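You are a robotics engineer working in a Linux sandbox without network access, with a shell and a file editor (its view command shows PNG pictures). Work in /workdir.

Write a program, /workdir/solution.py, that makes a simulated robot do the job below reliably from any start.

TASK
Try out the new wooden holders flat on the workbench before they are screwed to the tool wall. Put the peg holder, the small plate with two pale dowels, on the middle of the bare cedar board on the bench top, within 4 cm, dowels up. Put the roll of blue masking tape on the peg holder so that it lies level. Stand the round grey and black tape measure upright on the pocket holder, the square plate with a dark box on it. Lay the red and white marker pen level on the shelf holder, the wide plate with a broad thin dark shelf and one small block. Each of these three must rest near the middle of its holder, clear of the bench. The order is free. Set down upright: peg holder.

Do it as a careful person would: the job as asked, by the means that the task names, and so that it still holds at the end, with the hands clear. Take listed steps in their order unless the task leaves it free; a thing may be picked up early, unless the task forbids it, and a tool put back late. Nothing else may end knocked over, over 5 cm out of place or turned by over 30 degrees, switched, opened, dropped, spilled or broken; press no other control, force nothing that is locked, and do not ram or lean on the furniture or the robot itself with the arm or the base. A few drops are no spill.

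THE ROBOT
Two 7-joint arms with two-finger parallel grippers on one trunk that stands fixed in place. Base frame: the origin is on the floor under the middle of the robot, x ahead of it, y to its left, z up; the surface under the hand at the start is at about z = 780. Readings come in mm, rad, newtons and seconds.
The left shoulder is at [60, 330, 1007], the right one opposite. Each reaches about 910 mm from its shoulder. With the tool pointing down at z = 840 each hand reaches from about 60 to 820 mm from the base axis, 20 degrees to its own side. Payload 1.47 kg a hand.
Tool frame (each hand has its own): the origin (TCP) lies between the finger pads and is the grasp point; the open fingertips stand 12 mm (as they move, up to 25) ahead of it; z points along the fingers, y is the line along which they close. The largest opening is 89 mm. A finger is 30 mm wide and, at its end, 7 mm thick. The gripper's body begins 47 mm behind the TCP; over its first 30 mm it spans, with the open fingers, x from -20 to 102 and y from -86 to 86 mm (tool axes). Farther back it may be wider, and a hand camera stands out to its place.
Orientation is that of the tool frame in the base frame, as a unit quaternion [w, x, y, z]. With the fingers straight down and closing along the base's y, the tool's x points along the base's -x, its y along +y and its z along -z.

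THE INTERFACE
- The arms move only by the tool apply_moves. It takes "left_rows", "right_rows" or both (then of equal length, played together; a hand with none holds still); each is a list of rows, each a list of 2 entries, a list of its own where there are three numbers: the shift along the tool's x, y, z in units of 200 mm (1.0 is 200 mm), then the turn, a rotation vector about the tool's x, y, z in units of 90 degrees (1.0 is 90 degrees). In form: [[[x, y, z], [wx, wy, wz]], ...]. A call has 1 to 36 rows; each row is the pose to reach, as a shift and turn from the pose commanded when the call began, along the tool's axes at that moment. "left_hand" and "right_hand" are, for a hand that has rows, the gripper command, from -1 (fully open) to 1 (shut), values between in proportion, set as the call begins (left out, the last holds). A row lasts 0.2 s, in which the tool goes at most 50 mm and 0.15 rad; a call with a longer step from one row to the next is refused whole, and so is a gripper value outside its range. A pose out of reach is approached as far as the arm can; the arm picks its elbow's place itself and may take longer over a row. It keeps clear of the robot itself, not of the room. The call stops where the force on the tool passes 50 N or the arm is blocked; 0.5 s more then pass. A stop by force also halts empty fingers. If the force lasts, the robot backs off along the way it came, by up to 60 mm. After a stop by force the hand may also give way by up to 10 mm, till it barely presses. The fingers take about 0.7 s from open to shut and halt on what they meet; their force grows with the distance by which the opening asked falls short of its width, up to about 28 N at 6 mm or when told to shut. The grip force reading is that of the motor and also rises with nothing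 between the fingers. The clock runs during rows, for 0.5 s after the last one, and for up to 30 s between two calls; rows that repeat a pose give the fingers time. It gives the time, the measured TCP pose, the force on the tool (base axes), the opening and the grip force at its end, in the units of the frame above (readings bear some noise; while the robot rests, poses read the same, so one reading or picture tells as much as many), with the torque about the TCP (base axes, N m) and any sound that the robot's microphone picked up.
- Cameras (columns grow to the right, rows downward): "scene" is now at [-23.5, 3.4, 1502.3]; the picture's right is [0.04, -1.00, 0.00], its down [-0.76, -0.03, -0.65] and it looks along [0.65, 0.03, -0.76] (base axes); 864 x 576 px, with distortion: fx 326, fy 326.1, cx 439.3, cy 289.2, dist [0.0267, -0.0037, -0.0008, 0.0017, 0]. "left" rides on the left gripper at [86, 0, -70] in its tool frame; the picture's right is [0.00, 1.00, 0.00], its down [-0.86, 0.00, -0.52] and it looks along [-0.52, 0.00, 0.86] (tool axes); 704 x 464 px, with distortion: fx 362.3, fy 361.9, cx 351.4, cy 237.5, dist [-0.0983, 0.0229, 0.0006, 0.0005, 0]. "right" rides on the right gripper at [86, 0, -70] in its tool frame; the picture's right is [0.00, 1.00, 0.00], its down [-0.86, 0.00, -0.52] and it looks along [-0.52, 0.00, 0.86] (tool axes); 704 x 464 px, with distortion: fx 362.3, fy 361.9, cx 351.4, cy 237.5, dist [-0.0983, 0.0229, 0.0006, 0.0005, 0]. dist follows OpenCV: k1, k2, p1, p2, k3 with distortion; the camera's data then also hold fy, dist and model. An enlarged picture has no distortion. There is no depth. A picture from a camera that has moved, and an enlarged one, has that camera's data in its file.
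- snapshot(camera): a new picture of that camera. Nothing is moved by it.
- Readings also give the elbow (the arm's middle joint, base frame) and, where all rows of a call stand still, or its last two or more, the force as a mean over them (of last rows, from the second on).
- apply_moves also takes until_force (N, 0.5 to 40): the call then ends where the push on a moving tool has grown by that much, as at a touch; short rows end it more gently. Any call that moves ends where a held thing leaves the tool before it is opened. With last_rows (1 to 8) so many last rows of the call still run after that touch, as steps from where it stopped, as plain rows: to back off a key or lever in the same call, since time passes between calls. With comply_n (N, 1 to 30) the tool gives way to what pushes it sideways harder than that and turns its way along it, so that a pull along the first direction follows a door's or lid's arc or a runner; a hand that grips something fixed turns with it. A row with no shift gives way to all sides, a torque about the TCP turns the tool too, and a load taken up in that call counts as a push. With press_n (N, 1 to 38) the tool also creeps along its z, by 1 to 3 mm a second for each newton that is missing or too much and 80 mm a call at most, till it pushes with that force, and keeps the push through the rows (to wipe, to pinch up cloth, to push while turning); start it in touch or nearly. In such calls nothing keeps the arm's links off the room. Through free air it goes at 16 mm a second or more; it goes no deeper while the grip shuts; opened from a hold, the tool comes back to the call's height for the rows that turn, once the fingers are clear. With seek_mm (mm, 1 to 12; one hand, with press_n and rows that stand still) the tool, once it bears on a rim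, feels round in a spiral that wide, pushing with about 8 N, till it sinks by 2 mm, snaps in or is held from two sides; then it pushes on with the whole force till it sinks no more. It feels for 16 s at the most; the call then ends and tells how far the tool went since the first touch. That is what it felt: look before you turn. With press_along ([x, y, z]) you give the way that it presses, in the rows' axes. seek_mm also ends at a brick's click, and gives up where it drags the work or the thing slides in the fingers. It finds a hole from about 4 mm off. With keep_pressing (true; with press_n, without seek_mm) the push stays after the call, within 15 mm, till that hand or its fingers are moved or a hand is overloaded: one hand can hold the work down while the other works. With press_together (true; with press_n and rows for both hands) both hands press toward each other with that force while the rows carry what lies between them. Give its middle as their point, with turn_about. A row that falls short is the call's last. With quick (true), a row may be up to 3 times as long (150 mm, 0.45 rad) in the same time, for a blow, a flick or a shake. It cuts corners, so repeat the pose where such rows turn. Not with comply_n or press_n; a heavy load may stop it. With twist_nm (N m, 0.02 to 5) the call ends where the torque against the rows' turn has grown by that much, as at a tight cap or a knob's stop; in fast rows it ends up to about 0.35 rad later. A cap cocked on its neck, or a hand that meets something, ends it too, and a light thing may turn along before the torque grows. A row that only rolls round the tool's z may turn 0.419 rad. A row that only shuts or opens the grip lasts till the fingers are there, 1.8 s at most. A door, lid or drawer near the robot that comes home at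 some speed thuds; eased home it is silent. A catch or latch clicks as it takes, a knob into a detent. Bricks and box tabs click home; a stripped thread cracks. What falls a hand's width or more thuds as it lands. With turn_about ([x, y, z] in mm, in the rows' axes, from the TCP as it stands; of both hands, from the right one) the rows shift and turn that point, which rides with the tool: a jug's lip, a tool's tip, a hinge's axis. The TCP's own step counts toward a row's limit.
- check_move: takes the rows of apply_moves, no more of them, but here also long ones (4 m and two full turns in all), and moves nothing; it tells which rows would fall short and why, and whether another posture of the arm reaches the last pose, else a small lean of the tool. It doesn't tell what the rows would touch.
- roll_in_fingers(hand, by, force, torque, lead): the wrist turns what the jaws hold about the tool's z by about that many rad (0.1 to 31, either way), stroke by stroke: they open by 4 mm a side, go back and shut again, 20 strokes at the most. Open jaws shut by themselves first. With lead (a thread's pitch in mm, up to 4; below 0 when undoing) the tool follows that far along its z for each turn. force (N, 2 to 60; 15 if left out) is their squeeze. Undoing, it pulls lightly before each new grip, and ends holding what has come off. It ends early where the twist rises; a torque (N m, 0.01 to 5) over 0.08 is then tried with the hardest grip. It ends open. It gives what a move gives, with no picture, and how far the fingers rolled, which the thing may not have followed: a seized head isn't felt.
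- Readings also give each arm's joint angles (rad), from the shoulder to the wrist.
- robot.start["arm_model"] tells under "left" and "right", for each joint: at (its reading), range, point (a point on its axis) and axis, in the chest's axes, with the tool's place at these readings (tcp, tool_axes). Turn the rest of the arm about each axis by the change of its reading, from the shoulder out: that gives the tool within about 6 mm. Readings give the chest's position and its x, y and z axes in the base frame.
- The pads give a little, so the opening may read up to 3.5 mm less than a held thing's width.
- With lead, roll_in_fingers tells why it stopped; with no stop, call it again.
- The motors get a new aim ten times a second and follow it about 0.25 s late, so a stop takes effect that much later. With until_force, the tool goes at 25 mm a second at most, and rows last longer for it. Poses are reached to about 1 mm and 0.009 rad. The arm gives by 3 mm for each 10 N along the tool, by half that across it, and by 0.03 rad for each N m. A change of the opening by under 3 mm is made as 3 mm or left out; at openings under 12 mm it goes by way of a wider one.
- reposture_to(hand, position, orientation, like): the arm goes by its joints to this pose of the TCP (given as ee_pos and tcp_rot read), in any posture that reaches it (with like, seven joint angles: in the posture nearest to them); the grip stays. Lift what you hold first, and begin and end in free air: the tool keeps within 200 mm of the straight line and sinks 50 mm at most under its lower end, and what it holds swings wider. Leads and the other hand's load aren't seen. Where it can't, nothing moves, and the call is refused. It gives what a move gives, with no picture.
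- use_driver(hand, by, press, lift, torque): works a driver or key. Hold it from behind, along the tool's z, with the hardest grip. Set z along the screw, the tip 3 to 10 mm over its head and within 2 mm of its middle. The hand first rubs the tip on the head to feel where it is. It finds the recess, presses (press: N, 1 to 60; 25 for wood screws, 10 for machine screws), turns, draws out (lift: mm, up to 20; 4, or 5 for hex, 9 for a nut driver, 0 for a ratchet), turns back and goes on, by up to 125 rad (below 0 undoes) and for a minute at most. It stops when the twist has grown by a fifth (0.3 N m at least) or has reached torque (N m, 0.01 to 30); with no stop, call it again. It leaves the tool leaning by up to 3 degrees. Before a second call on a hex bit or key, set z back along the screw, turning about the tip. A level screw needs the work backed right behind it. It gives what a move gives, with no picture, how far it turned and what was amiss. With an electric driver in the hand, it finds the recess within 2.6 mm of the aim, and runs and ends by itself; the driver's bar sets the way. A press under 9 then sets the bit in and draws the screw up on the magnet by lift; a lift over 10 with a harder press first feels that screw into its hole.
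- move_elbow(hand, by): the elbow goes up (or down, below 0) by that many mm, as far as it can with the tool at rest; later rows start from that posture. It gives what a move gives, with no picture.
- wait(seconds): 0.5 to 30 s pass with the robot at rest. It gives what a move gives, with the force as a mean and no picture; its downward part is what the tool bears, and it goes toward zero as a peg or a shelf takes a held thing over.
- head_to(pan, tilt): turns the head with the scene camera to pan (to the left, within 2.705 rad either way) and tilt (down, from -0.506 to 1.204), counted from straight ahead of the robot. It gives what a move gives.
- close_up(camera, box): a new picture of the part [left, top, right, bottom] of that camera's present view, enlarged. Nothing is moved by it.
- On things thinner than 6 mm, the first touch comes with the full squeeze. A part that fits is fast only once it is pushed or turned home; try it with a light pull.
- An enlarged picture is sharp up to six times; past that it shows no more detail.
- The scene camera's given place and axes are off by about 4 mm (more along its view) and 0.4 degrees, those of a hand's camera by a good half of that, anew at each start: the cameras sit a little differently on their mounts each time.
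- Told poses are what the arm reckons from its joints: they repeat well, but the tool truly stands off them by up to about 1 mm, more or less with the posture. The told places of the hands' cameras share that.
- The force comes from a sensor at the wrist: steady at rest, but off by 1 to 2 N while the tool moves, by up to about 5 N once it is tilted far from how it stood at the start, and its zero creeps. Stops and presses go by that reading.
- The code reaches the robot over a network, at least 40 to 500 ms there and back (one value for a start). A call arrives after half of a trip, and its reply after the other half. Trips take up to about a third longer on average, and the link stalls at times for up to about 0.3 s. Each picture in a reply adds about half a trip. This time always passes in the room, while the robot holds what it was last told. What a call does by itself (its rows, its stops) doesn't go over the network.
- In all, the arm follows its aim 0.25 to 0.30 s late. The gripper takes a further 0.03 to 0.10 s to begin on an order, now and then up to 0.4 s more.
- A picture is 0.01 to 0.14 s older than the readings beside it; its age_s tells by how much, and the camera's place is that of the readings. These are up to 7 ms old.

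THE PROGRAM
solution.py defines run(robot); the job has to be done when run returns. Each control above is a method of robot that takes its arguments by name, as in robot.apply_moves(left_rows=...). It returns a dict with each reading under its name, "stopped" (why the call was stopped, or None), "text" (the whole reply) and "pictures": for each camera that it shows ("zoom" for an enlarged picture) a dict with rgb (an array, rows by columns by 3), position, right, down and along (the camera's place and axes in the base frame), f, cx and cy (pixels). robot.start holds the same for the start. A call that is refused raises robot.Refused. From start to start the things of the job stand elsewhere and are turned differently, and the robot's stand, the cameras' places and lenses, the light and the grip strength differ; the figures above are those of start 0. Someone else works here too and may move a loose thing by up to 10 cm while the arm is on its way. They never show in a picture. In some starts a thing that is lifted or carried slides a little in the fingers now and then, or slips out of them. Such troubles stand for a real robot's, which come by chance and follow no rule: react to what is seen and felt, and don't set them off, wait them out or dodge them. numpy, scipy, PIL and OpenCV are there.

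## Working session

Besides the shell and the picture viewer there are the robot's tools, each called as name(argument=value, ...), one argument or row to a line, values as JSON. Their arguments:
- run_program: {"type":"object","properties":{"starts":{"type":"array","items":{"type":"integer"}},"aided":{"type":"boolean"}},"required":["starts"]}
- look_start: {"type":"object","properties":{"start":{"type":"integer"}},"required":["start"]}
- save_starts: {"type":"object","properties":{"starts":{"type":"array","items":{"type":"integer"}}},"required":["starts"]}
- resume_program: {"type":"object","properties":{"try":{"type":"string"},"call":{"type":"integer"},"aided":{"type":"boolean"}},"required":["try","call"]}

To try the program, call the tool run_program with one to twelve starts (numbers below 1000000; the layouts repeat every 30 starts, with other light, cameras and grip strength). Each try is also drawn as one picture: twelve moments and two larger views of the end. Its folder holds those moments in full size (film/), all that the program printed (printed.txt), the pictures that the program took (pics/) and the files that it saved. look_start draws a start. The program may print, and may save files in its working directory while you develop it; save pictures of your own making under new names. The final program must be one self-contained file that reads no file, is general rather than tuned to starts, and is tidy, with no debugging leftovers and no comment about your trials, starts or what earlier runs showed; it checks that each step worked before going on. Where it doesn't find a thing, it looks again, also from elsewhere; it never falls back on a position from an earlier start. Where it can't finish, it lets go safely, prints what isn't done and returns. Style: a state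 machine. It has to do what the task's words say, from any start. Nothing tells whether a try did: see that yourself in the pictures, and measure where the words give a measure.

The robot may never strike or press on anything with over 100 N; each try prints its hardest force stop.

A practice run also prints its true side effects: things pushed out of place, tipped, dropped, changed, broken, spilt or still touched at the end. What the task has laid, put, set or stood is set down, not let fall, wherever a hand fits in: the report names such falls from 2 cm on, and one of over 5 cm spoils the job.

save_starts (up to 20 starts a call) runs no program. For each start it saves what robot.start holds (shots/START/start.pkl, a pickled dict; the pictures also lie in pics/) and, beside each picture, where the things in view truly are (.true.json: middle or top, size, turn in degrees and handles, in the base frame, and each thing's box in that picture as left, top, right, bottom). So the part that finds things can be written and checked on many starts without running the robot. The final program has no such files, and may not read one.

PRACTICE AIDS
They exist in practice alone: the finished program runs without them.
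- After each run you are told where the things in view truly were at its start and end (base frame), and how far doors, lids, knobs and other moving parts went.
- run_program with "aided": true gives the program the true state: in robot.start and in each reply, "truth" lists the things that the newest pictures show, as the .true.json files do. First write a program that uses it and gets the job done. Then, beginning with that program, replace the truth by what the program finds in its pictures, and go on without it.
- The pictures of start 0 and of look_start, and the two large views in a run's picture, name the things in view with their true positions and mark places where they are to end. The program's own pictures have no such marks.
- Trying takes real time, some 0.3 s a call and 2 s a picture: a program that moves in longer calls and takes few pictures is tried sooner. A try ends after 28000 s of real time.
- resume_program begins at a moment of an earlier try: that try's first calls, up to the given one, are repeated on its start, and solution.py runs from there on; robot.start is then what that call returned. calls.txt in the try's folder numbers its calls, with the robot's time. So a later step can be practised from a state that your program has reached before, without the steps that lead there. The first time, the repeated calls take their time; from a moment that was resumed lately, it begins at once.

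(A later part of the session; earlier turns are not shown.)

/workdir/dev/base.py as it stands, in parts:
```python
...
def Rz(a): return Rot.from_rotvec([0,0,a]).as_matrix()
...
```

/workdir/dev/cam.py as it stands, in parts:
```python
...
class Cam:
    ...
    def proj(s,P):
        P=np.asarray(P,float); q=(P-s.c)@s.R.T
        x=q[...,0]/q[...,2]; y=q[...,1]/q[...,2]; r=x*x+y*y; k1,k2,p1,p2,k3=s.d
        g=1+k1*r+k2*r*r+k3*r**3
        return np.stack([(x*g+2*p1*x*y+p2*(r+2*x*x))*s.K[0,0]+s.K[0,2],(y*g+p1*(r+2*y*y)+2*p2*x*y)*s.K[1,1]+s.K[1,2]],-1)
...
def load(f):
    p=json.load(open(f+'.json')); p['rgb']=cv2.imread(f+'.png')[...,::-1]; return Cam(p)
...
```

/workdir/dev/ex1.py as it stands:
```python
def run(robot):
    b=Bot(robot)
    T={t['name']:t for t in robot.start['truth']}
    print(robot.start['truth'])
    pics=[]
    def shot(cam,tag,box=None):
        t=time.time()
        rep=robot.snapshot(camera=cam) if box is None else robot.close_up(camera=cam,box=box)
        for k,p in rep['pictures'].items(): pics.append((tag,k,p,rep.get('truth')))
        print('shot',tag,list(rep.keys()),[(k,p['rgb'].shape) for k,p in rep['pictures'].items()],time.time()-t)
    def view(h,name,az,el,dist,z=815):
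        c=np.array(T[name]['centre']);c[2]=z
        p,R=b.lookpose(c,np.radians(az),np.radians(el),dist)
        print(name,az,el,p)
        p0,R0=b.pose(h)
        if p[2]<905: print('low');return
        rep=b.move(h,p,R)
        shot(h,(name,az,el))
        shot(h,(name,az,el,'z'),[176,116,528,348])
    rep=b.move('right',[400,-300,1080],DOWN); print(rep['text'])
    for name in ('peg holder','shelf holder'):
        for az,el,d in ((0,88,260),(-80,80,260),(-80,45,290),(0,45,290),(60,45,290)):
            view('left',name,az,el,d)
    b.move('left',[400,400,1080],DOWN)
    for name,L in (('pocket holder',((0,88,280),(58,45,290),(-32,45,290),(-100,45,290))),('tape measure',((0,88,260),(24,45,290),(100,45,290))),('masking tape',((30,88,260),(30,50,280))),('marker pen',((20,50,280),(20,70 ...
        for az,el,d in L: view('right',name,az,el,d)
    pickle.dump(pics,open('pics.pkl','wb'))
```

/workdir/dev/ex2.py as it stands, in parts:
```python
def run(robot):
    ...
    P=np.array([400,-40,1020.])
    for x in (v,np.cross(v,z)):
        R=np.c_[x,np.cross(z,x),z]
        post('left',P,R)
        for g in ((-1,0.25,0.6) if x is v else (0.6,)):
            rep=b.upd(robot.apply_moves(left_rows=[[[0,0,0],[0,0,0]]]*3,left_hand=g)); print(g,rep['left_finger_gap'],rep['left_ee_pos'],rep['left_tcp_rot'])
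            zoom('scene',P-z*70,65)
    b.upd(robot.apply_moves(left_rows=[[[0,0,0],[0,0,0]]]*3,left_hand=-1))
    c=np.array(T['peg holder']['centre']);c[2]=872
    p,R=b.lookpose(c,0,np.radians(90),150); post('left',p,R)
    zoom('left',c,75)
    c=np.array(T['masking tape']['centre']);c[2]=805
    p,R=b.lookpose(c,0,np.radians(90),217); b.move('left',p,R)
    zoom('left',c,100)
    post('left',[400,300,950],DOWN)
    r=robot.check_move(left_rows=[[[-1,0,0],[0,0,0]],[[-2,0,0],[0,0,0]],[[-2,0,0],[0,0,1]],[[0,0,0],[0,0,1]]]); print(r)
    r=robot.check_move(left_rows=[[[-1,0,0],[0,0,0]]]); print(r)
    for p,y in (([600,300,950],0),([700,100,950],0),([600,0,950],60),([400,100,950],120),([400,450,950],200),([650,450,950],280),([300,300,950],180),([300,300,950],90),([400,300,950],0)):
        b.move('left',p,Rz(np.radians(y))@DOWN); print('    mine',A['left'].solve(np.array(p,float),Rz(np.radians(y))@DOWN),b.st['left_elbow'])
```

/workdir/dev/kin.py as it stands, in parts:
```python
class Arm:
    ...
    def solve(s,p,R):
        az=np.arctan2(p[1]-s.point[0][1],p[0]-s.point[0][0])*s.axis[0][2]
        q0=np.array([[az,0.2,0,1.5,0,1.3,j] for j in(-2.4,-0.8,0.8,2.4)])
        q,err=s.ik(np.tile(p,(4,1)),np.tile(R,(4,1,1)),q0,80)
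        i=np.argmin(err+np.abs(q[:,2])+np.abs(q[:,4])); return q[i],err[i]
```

View /workdir/runs/003_start1/film.png

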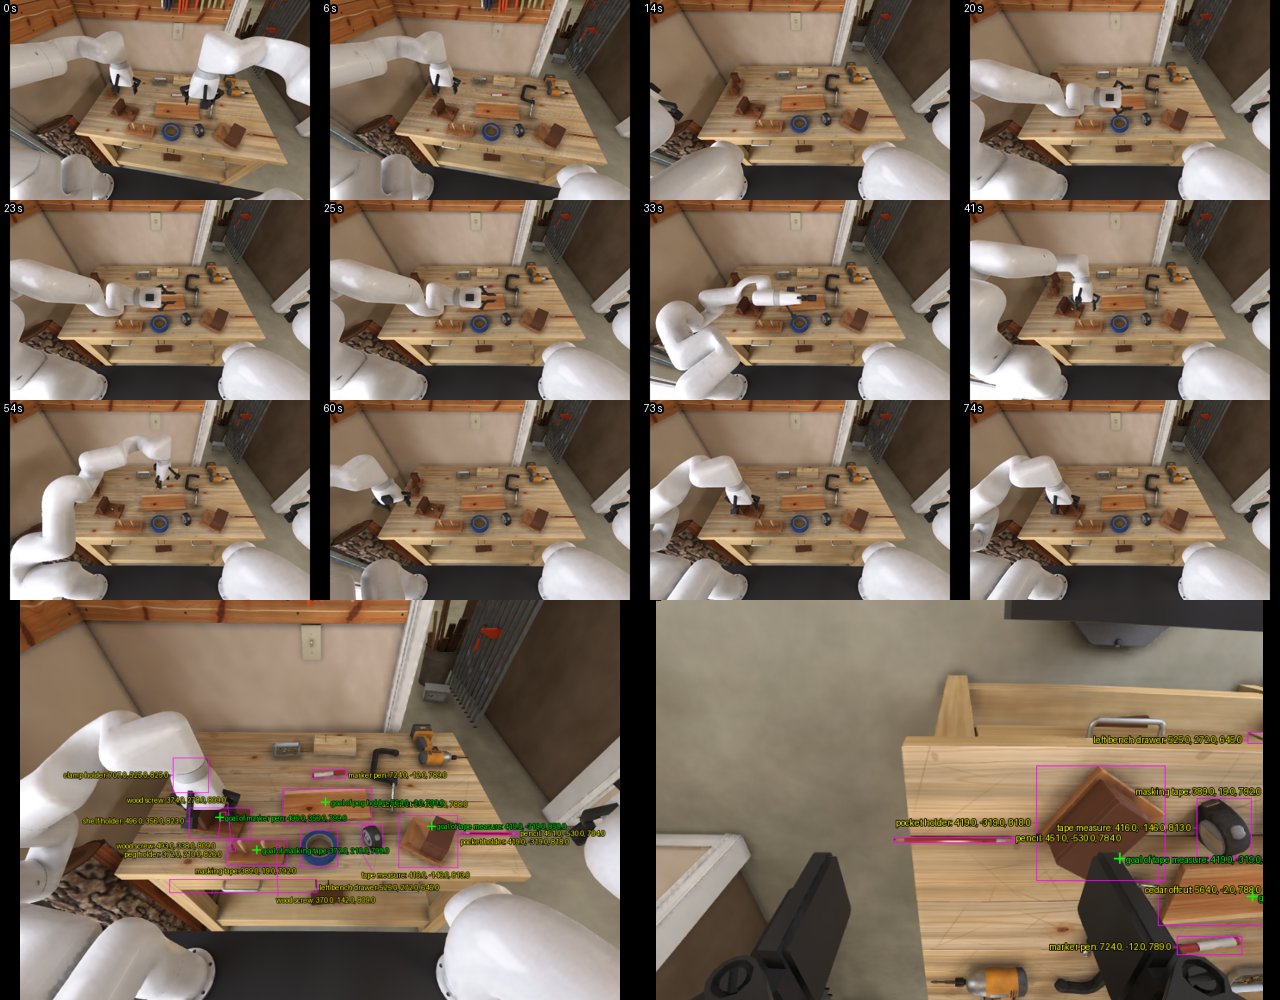

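```bash
cd /workdir/dev; cat > meas3.py <<'E'
from cam import *
from base import *
np.set_printoptions(precision=1,suppress=True,linewidth=200)
D='/workdir/runs/002_start1/pics/'
def rect(c,o,ex,ey,w,h,s):
    X,Y=np.meshgrid(np.arange(-w,w,1/s),np.arange(h,-h,-1/s))
    P=np.array(o)+X[...,None]*ex+Y[...,None]*ey
    uv=c.proj(P).astype(np.float32)
    im=cv2.remap(np.ascontiguousarray(c.rgb[...,::-1]),uv[...,0],uv[...,1],cv2.INTER_CUBIC)
    for k in range(-(w//10)*10,w+1,10):
        cv2.line(im,(int((k+w)*s),0),(int((k+w)*s),8 if k else 25),(0,255,255),1)
    for k in range(-(h//10)*10,h+1,10):
        cv2.line(im,(0,int((h-k)*s)),(8 if k else 25,int((h-k)*s)),(0,255,255),1)
    return im
R=Rz(np.radians(-156));o=np.array([416,-146,813.5])
ims=[]
for n in('062_zoom','043_right','064_right'):
    c=load(D+n);sg=np.sign((c.c-o)@R[:,1]);print(n,R.T@(c.c-o))
    ims.append(rect(c,o+R[:,1]*14*sg,R[:,0],R[:,2],50,50,4))
c=load(D+'055_zoom');ims.append(rect(c,o+[0,0,5],R[:,0],R[:,1],50,50,4))
top=np.hstack(ims)
c=load('/workdir/runs/003_start1/pics/007_zoom');R=Rz(np.radians(-87))
a=rect(c,[564,-2,796],R[:,0],R[:,1],200,100,2)
c=load(D+'076_zoom');R=Rz(np.radians(-81));o=np.array([724,-12,789.]);v=o-c.c;ey=np.cross(R[:,0],v);ey/=np.linalg.norm(ey)
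b=rect(c,o,R[:,0],ey,80,40,5)
cv2.imwrite('/workdir/v/a.png',np.vstack([top,np.hstack([a,b])]))
E
python3 meas3.py
```

```text
062_zoom [116.9 142.4 205.9]
043_right [224.4 259.  218.8]
064_right [ -19.9 -136.2  258.2]
```

View /workdir/v/a.png

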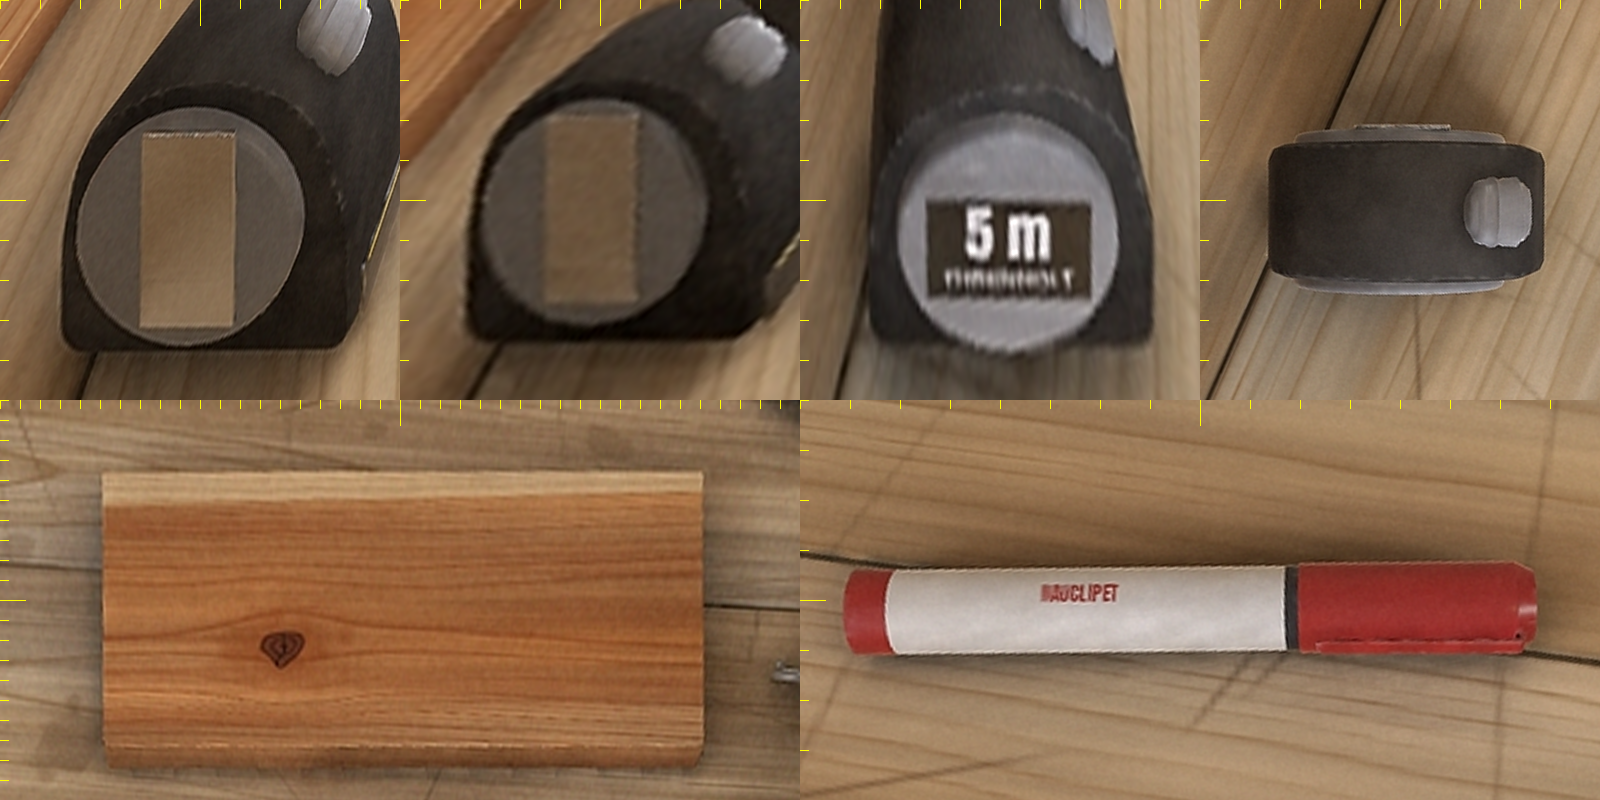

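```bash
mkdir -p /workdir/src; cd /workdir/src; cat > 10_geom.py <<'E'
import itertools
from dataclasses import dataclass, replace

import cv2
import numpy as np
from scipy.spatial import cKDTree
from scipy.spatial.transform import Rotation

BENCH = 780.0     # height of the bench top
PLATE = 16.0      # thickness of the holders' plates and of the cedar board
HANDS = ("left", "right")


# ---------------------------------------------------------------------------
# Poses (4 x 4 matrices; mm, and degrees for turns)
# ---------------------------------------------------------------------------

def shift(x=0.0, y=0.0, z=0.0):
    pose = np.eye(4)
    pose[:3, 3] = x, y, z
    return pose


def turn(x=0.0, y=0.0, z=0.0):
    """A turn by the rotation vector (x, y, z)."""
    pose = np.eye(4)
    pose[:3, :3] = cv2.Rodrigues(np.radians([x, y, z]))[0]
    return pose


def inverse(pose):
    return np.linalg.inv(pose)


def carry(pose, points):
    """Points of the pose's own frame, given in the outer frame."""
    return np.asarray(points, float) @ pose[:3, :3].T + pose[:3, 3]


def unit(v):
    return v / np.maximum(np.linalg.norm(v, axis=-1, keepdims=True), 1e-9)


def rotation_vector(rotation):
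    return Rotation.from_matrix(rotation).as_rotvec()


def heading(pose):
    return np.degrees(np.arctan2(pose[1, 0], pose[0, 0]))


def slope(pose, axis=2):
    """Angle between one of the pose's axes and the vertical."""
    return np.degrees(np.arccos(np.clip(pose[2, axis], -1, 1)))


def distance(a, b):
    return np.linalg.norm(a[:3, 3] - b[:3, 3])


def angle_between(a, b):
    return np.degrees(np.linalg.norm(rotation_vector(a[:3, :3].T @ b[:3, :3])))


def raised(pose, z):
    return shift(z=z - pose[2, 3]) @ pose


def line(a, b, steps, spin=0.0):
    """Poses after a up to b; spin (+-360) takes the turn about the vertical the other way round."""
    t = np.arange(1, steps + 1)[:, None] / steps
    whole = b[:3, :3] @ a[:3, :3].T
    yaw = np.arctan2(whole[1, 0] - whole[0, 1], whole[0, 0] + whole[1, 1])
    rest = rotation_vector(turn(z=-np.degrees(yaw))[:3, :3] @ whole)
    about_vertical = Rotation.from_rotvec(t * [0, 0, yaw + np.radians(spin)])
    poses = np.tile(np.eye(4), (steps, 1, 1))
    poses[:, :3, :3] = (about_vertical * Rotation.from_rotvec(t * rest)).as_matrix() @ a[:3, :3]
    poses[:, :3, 3] = a[:3, 3] + t * (b[:3, 3] - a[:3, 3])
    return poses


def steps_between(a, b, mm, degrees, spin=0.0):
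    turned = abs(abs(spin) - angle_between(a, b))
    return int(max(1, np.ceil(distance(a, b) / mm), np.ceil(turned / degrees)))
E
cat > 20_shapes.py <<'E'


# ---------------------------------------------------------------------------
# Shapes of the things
# ---------------------------------------------------------------------------

class Prism:
    """A convex outline (anticlockwise) drawn out along the z axis of its frame."""

    def __init__(self, outline, z0, z1, colour, frame=np.eye(4), solid=True, rims=(0, 1), sides=True):
        self.outline = np.asarray(outline, float)
        self.levels, self.colour, self.frame = (z0, z1), colour, frame
        self.solid, self.rims, self.sides = solid, rims, sides
        self.runs = np.roll(self.outline, -1, 0) - self.outline
        self.outward = unit(np.c_[self.runs[:, 1], -self.runs[:, 0], np.zeros(len(self.runs))])
        normals = np.vstack([self.outward, [0, 0, -1], [0, 0, 1]])
        offsets = np.r_[(self.outward[:, :2] * self.outline).sum(1), -z0, z1]
        self.normals = normals @ frame[:3, :3].T
        self.offsets = offsets + self.normals @ frame[:3, 3]

    def border(self, step):
        """Evenly spaced points round the outline, and the side that each lies on."""
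        ends = np.r_[0, np.cumsum(np.linalg.norm(self.runs, axis=1))]
        count = max(8, round(ends[-1] / step))
        along = (np.arange(count) + 0.5) * ends[-1] / count
        side = np.searchsorted(ends, along) - 1
        share = (along - ends[side]) / np.diff(ends)[side]
        return self.outline[side] + self.runs[side] * share[:, None], side

    def spaced(self, low, high, step):
        count = max(1, round((high - low) / step))
        return low + (np.arange(count) + 0.5) * (high - low) / count

    def faces(self, step):
        """Points on the faces, with their normals."""
        border, side = self.border(step)
        rows = [(*xy, z, *self.outward[s]) for xy, s in zip(border, side) for z in self.spaced(*self.levels, step)]
        low, high = self.outline.min(0), self.outline.max(0)
        for xy in itertools.product(self.spaced(low[0], high[0], step), self.spaced(low[1], high[1], step)):
            if (((xy - self.outline) * self.outward[:, :2]).sum(1) < 0).all():
                rows += [(*xy, self.levels[0], 0, 0, -1), (*xy, self.levels[1], 0, 0, 1)]
        return self.placed(np.array(rows))

    def edges(self, step):
        """Points on the edges: place, direction, the two faces' normals; and whether the edge is sharp."""
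        border, side = self.border(step)
        rows, sharp = [], []
        for rim in self.rims:
            rows += [(*xy, self.levels[rim], *unit(self.runs[s]), 0, *self.outward[s], 0, 0, 2 * rim - 1)
                     for xy, s in zip(border, side)]
        sharp += [True] * len(rows)
        for corner in range(len(self.outline) if self.sides else 0):
            before, after = self.outward[corner - 1], self.outward[corner]
            for z in self.spaced(*self.levels, step):
                rows.append((*self.outline[corner], z, 0, 0, 1, *before, *after))
                sharp.append(before @ after < 0.5)
        return self.placed(np.array(rows).reshape(-1, 12)), np.array(sharp, bool)

    def placed(self, rows):
        vectors = rows.reshape(len(rows), rows.shape[1] // 3, 3) @ self.frame[:3, :3].T
        vectors[:, 0] += self.frame[:3, 3]
        return vectors


def block(x0, x1, y0, y1, z0, z1, colour, **options):
    return Prism([(x0, y0), (x1, y0), (x1, y1), (x0, y1)], z0, z1, colour, **options)


def arc(radius, degrees):
    return radius * np.c_[np.cos(np.radians(degrees)), np.sin(np.radians(degrees))]


def rod(radius, z0, z1, colour, frame=np.eye(4), corners=16, **options):
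    return Prism(arc(radius, np.arange(corners) * 360 / corners), z0, z1, colour, frame, **options)


def screw(x, y):
    return rod(4.5, PLATE, 50, None, shift(x, y), 8, rims=(), sides=False)


class Shape:
    """A rigid thing made of prisms, sampled for the planner and for the fit to pictures."""

    def __init__(self, parts, step=5.0):
        self.solids = [part for part in parts if part.solid]
        faces = [part.faces(step) for part in self.solids]
        colours = np.concatenate([[part.colour] * len(f) for part, f in zip(self.solids, faces)])
        faces = np.concatenate(faces)
        outer = ~self.contains(faces[:, 0] + 0.5 * faces[:, 1])
        self.faces, self.colours = faces[outer], colours[outer]
        edges, sharp = (np.concatenate(each) for each in zip(*(part.edges(step) for part in parts)))
        outer = ~self.contains(edges[:, 0] + 0.5 * unit(edges[:, 2] + edges[:, 3]), -0.2)
        self.edges, self.sharp = edges[outer], sharp[outer]
        self.points = np.vstack([self.faces[:, 0], self.edges[self.sharp, 0]])
        self.centre = (self.points.min(0) + self.points.max(0)) / 2
        self.radius = np.linalg.norm(self.points - self.centre, axis=1).max()

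    def contains(self, points, margin=0.0):
        inside = np.zeros(len(points), bool)
        for part in self.solids:
            inside |= (points @ part.normals.T < part.offsets + margin).all(1)
        return inside

    def hides(self, eye, points, grown=0.0):
        """Whether the sight line from the eye to each point passes through the shape."""
        hidden = np.zeros(len(points), bool)
        rays = points - eye
        for part in self.solids:
            rate = rays @ part.normals.T
            with np.errstate(divide="ignore", invalid="ignore"):
                reach = (part.offsets + grown - part.normals @ eye) / rate
            enter = np.where(rate < 0, reach, 0).max(1)
            leave = np.where(rate >= 0, reach, 1).min(1)
            hidden |= enter < np.minimum(leave, 1)
        return hidden


# Holders and the board have their origin under the plate's middle; the three loose things at their own middle.
DOWELS = [shift(x, 1, PLATE) @ turn(x=-8) for x in (-33, 33)]
DOWEL_LENGTH = 76.0
BOX_TOP = 76.0
ALONG_X, ALONG_Y = turn(y=90), turn(x=90)
SHAPES = {
    "cedar board": Shape([block(-150, 150, -69, 69, 0, PLATE, "cedar")], 8),
    "peg holder": Shape(
        [block(-85, 85, -35, 35, 0, PLATE, "plate"), screw(-68, 0), screw(68, 0)]
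        + [rod(6, 0, DOWEL_LENGTH, "dowel", dowel) for dowel in DOWELS]),
    "pocket holder": Shape(
        [block(-65, 65, -65, 65, 0, PLATE, "plate"), block(-55, 55, -59, 5, BOX_TOP - 10, BOX_TOP, "dark wood"),
         block(-55, 55, -59, -47, PLATE, BOX_TOP - 10, "dark wood", rims=(0,)),
         block(-55, -43, -47, 5, PLATE, BOX_TOP - 10, "dark wood", rims=(0,)),
         block(43, 55, -47, 5, PLATE, BOX_TOP - 10, "dark wood", rims=(0,))]),
    "shelf holder": Shape(
        [block(-55, 55, -85, 85, 0, PLATE, "red plate"), block(-50, 50, 19.5, 36.5, PLATE, 86, "dark wood"),
         block(-50, 50, 36.5, 46.5, 74, 86, "dark wood"), block(-12, 12, -67, -43, PLATE, 46, "dark wood"),
         screw(0, -18), screw(0, 66)]),
    "masking tape": Shape(
        [Prism(np.vstack([arc(56, [a, a + 20]), arc(38.5, [a + 20, a])]), -12.3, 12.3, "blue", rims=(), sides=False)
         for a in range(0, 360, 20)]
        + [rod(56, -12.3, 12.3, None, corners=48, solid=False),
           rod(41, -12.3, 12.3, None, corners=48, solid=False, sides=False)]),
    "tape measure": Shape(
        [Prism(np.vstack([[(-35, -30), (-32, -33.5), (32, -33.5), (35, -30)], arc(34, range(0, 181, 15))]),
               -15.5, 15.5, "black", ALONG_Y),
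         rod(28, -18, 18, "grey", ALONG_Y, 24)], 4),
    "marker pen": Shape(
        [rod(8.4, -67.5, -60, "red", ALONG_X), rod(8.5, -60, 19, "white", ALONG_X),
         rod(9, 19, 67.5, "red", ALONG_X)], 4),
}


def gripper_boxes(gap):
    """The hand as boxes (x0, x1, y0, y1, z0, z1) in the tool frame; each has a twin at -y."""
    half = gap / 2
    tip = fingertip(gap)
    corner_y = np.interp(gap, [0, 18, 33, 89], [52, 60, 67, 87])
    corner_z = np.interp(gap, [0, 18, 33, 89], [-35, -39, -44, -62])
    link_y, link_z = (half + 18 + corner_y) / 2, (tip - 43 + corner_z) / 2
    return np.array([
        (-16, 16, half, half + 7, tip - 41, tip - 2), (-13, 13, half, half + 7, tip - 2, tip),      # pad
        (-9, 9, half + 7, half + 14, tip - 43, tip - 7),                                          # finger
        (-14, 14, min(half + 4, 20), half + 18, -50, tip - 41),                                     # inner link
        (-7, 7, half, link_y, -90, tip - 45), (-7, 7, half, corner_y, -90, (link_z + corner_z) / 2),  # outer link
        (-23, 23, 0, 51, -80, -45), (-31, 31, 0, 51, -115, -80), (-38, 38, 0, 53, -200, -115),      # body
        (-55, -30, 0, 17, -117, -78),
        (75, 110, 0, 16, -98, -62), (30, 80, 0, 5, -130, -85)])                                     # camera


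def fingertip(gap):
    """How far the fingertips stand ahead of the tool's origin."""
    return np.interp(gap, [0, 33, 60, 89], [25.5, 25, 21, 13])


def gripper_clearance(tool, gap, points):
    """Smallest distance from the hand to any of the points (30 at the most)."""
    local = carry(inverse(tool), points)
    local[:, 1] = np.abs(local[:, 1])
    boxes = gripper_boxes(gap)
    low, high = boxes[:, 0::2], boxes[:, 1::2]
    local = local[((local > low.min(0) - 30) & (local < high.max(0) + 30)).all(1)]
    outside = np.maximum(low[:, None] - local, local - high[:, None])
    apart = np.linalg.norm(np.maximum(outside, 0), axis=2) + np.minimum(outside.max(2), 0)
    return apart.min(initial=30.0)


def gripper_lowest(tool, gap):
    """Height of the hand's lowest corner."""
    boxes = gripper_boxes(gap)
    up = tool[2, :3] * [1, -np.sign(tool[2, 1]), 1]
    return tool[2, 3] + np.minimum(boxes[:, 0::2] * up, boxes[:, 1::2] * up).sum(1).min()
E
cat > 30_arm.py <<'E'


# ---------------------------------------------------------------------------
# Arm kinematics (all methods work on a batch of postures)
# ---------------------------------------------------------------------------

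class Arm:
    LIMIT_MARGIN = 0.15
    PARKED = np.array([[-0.75, -0.75, 0.0, 2.3, 0.0, 1.55, 0.0]])

    def __init__(self, model, chest):
        self.at = np.array(model["at"])
        self.low, self.high = np.array(model["range"]).T
        self.points = np.array(model["point"]) + chest
        self.axes = unit(np.array(model["axis"]))
        self.crosses = [np.cross(np.eye(3), axis) for axis in self.axes]
        self.tool = shift(*(np.array(model["tcp"]) + chest))
        self.tool[:3, :3] = Rotation.from_matrix(np.array(model["tool_axes"]).T).as_matrix()
        self.shoulder, elbow, wrist = self.points[[0, 3, 4]]
        self.length = np.linalg.norm(elbow - self.shoulder) + np.linalg.norm(wrist - elbow)
        wrist = carry(inverse(self.tool), wrist)
        self.wrist_back, self.wrist_aside = -wrist[2], np.hypot(*wrist[:2])

    def forward(self, q):
        """The tool's poses, and a point on each joint's axis with that axis."""
        rotation, offset = np.tile(np.eye(3), (len(q), 1, 1)), np.zeros((len(q), 3))
        points, axes = [], []
        for joint, cross in enumerate(self.crosses):
            points.append(rotation @ self.points[joint] + offset)
            axes.append(rotation @ self.axes[joint])
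            by = (q[:, joint] - self.at[joint])[:, None, None]
            rotation = rotation @ (np.eye(3) + np.sin(by) * cross + (1 - np.cos(by)) * (cross @ cross))
            offset = points[-1] - rotation @ self.points[joint]
        moved = np.tile(np.eye(4), (len(q), 1, 1))
        moved[:, :3, :3], moved[:, :3, 3] = rotation, offset
        return moved @ self.tool, np.stack(points, 1), np.stack(axes, 1)

    def step(self, q, goals, drift=None):
        """The smallest joint step toward the goals, and how far (mm) the tool is from them."""
        tool, points, axes = self.forward(q)
        error = np.c_[(goals[:, :3, 3] - tool[:, :3, 3]) / 300,
                      rotation_vector(goals[:, :3, :3] @ tool[:, :3, :3].transpose(0, 2, 1))]
        columns = np.concatenate([np.cross(axes, tool[:, None, :3, 3] - points) / 300, axes], 2)
        jacobian = columns.transpose(0, 2, 1)
        drift = np.zeros_like(q) if drift is None else drift
        wanted = error[..., None] - jacobian @ drift[..., None]
        change = (columns @ np.linalg.solve(jacobian @ columns + 5e-4 * np.eye(6), wanted))[..., 0] + drift
        change /= np.maximum(1, np.abs(change).max(1, keepdims=True) / 0.4)
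        return q + change, 300 * np.linalg.norm(error, axis=1)

    def natural(self, goals):
        """Elbow-up postures for the goals, with the last joint's angle left unwrapped."""
        out = goals[:, :3, 3] - self.wrist_back * goals[:, :3, 2] - self.shoulder
        q = np.tile([0.0, 0.2, 0.0, 1.6, 0.0, 1.3, 0.0], (len(goals), 1))
        q[:, 0] = np.arctan2(out[:, 1], out[:, 0]) * self.axes[0, 2]
        tool, _, axes = self.forward(q)
        q[:, 6] = (rotation_vector(goals[:, :3, :3] @ tool[:, :3, :3].transpose(0, 2, 1)) * axes[:, 6]).sum(1)
        for remaining in range(30, 0, -1):
            q, _ = self.step(q, goals, -0.3 * q * [0, 0, remaining > 6, 0, 0, 0, 0])
        q[:, 6] = (q[:, 6] + np.pi) % (2 * np.pi) - np.pi
        return q

    def follow(self, q, paths):
        """Postures along paths of poses as the robot takes them, and whether each path can be followed."""
        postures, good = [], np.ones(len(q), bool)
        for goals in paths.transpose(1, 0, 2, 3):
            before = q
            for _ in range(3):
                q, miss = self.step(q, goals)
            good &= (miss < 3) & (np.abs(q - before).max(1) < 0.9)
            good &= ((q > self.low + self.LIMIT_MARGIN) & (q < self.high - self.LIMIT_MARGIN)).all(1)
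            postures.append(q)
        return np.stack(postures, 1), good

    def spare_reach(self, pose):
        """By how much the arm could stretch further at this pose."""
        back = self.shoulder - pose[:3, 3] + self.wrist_back * pose[:3, 2]
        along = back @ pose[:3, 2]
        return self.length - np.hypot(along, np.sqrt(back @ back - along ** 2) - self.wrist_aside)

    def links(self, q):
        """Points along the middle of the arm, from the elbow to the flange."""
        tool, points, _ = self.forward(q[None])
        chain = [points[0, 3], points[0, 4], carry(tool[0], [0, 0, -self.wrist_back]), points[0, 6]]
        return np.vstack([np.linspace(a, b, count) for a, b, count in zip(chain, chain[1:], (10, 3, 3))])
E
```

```text
(no output)
```

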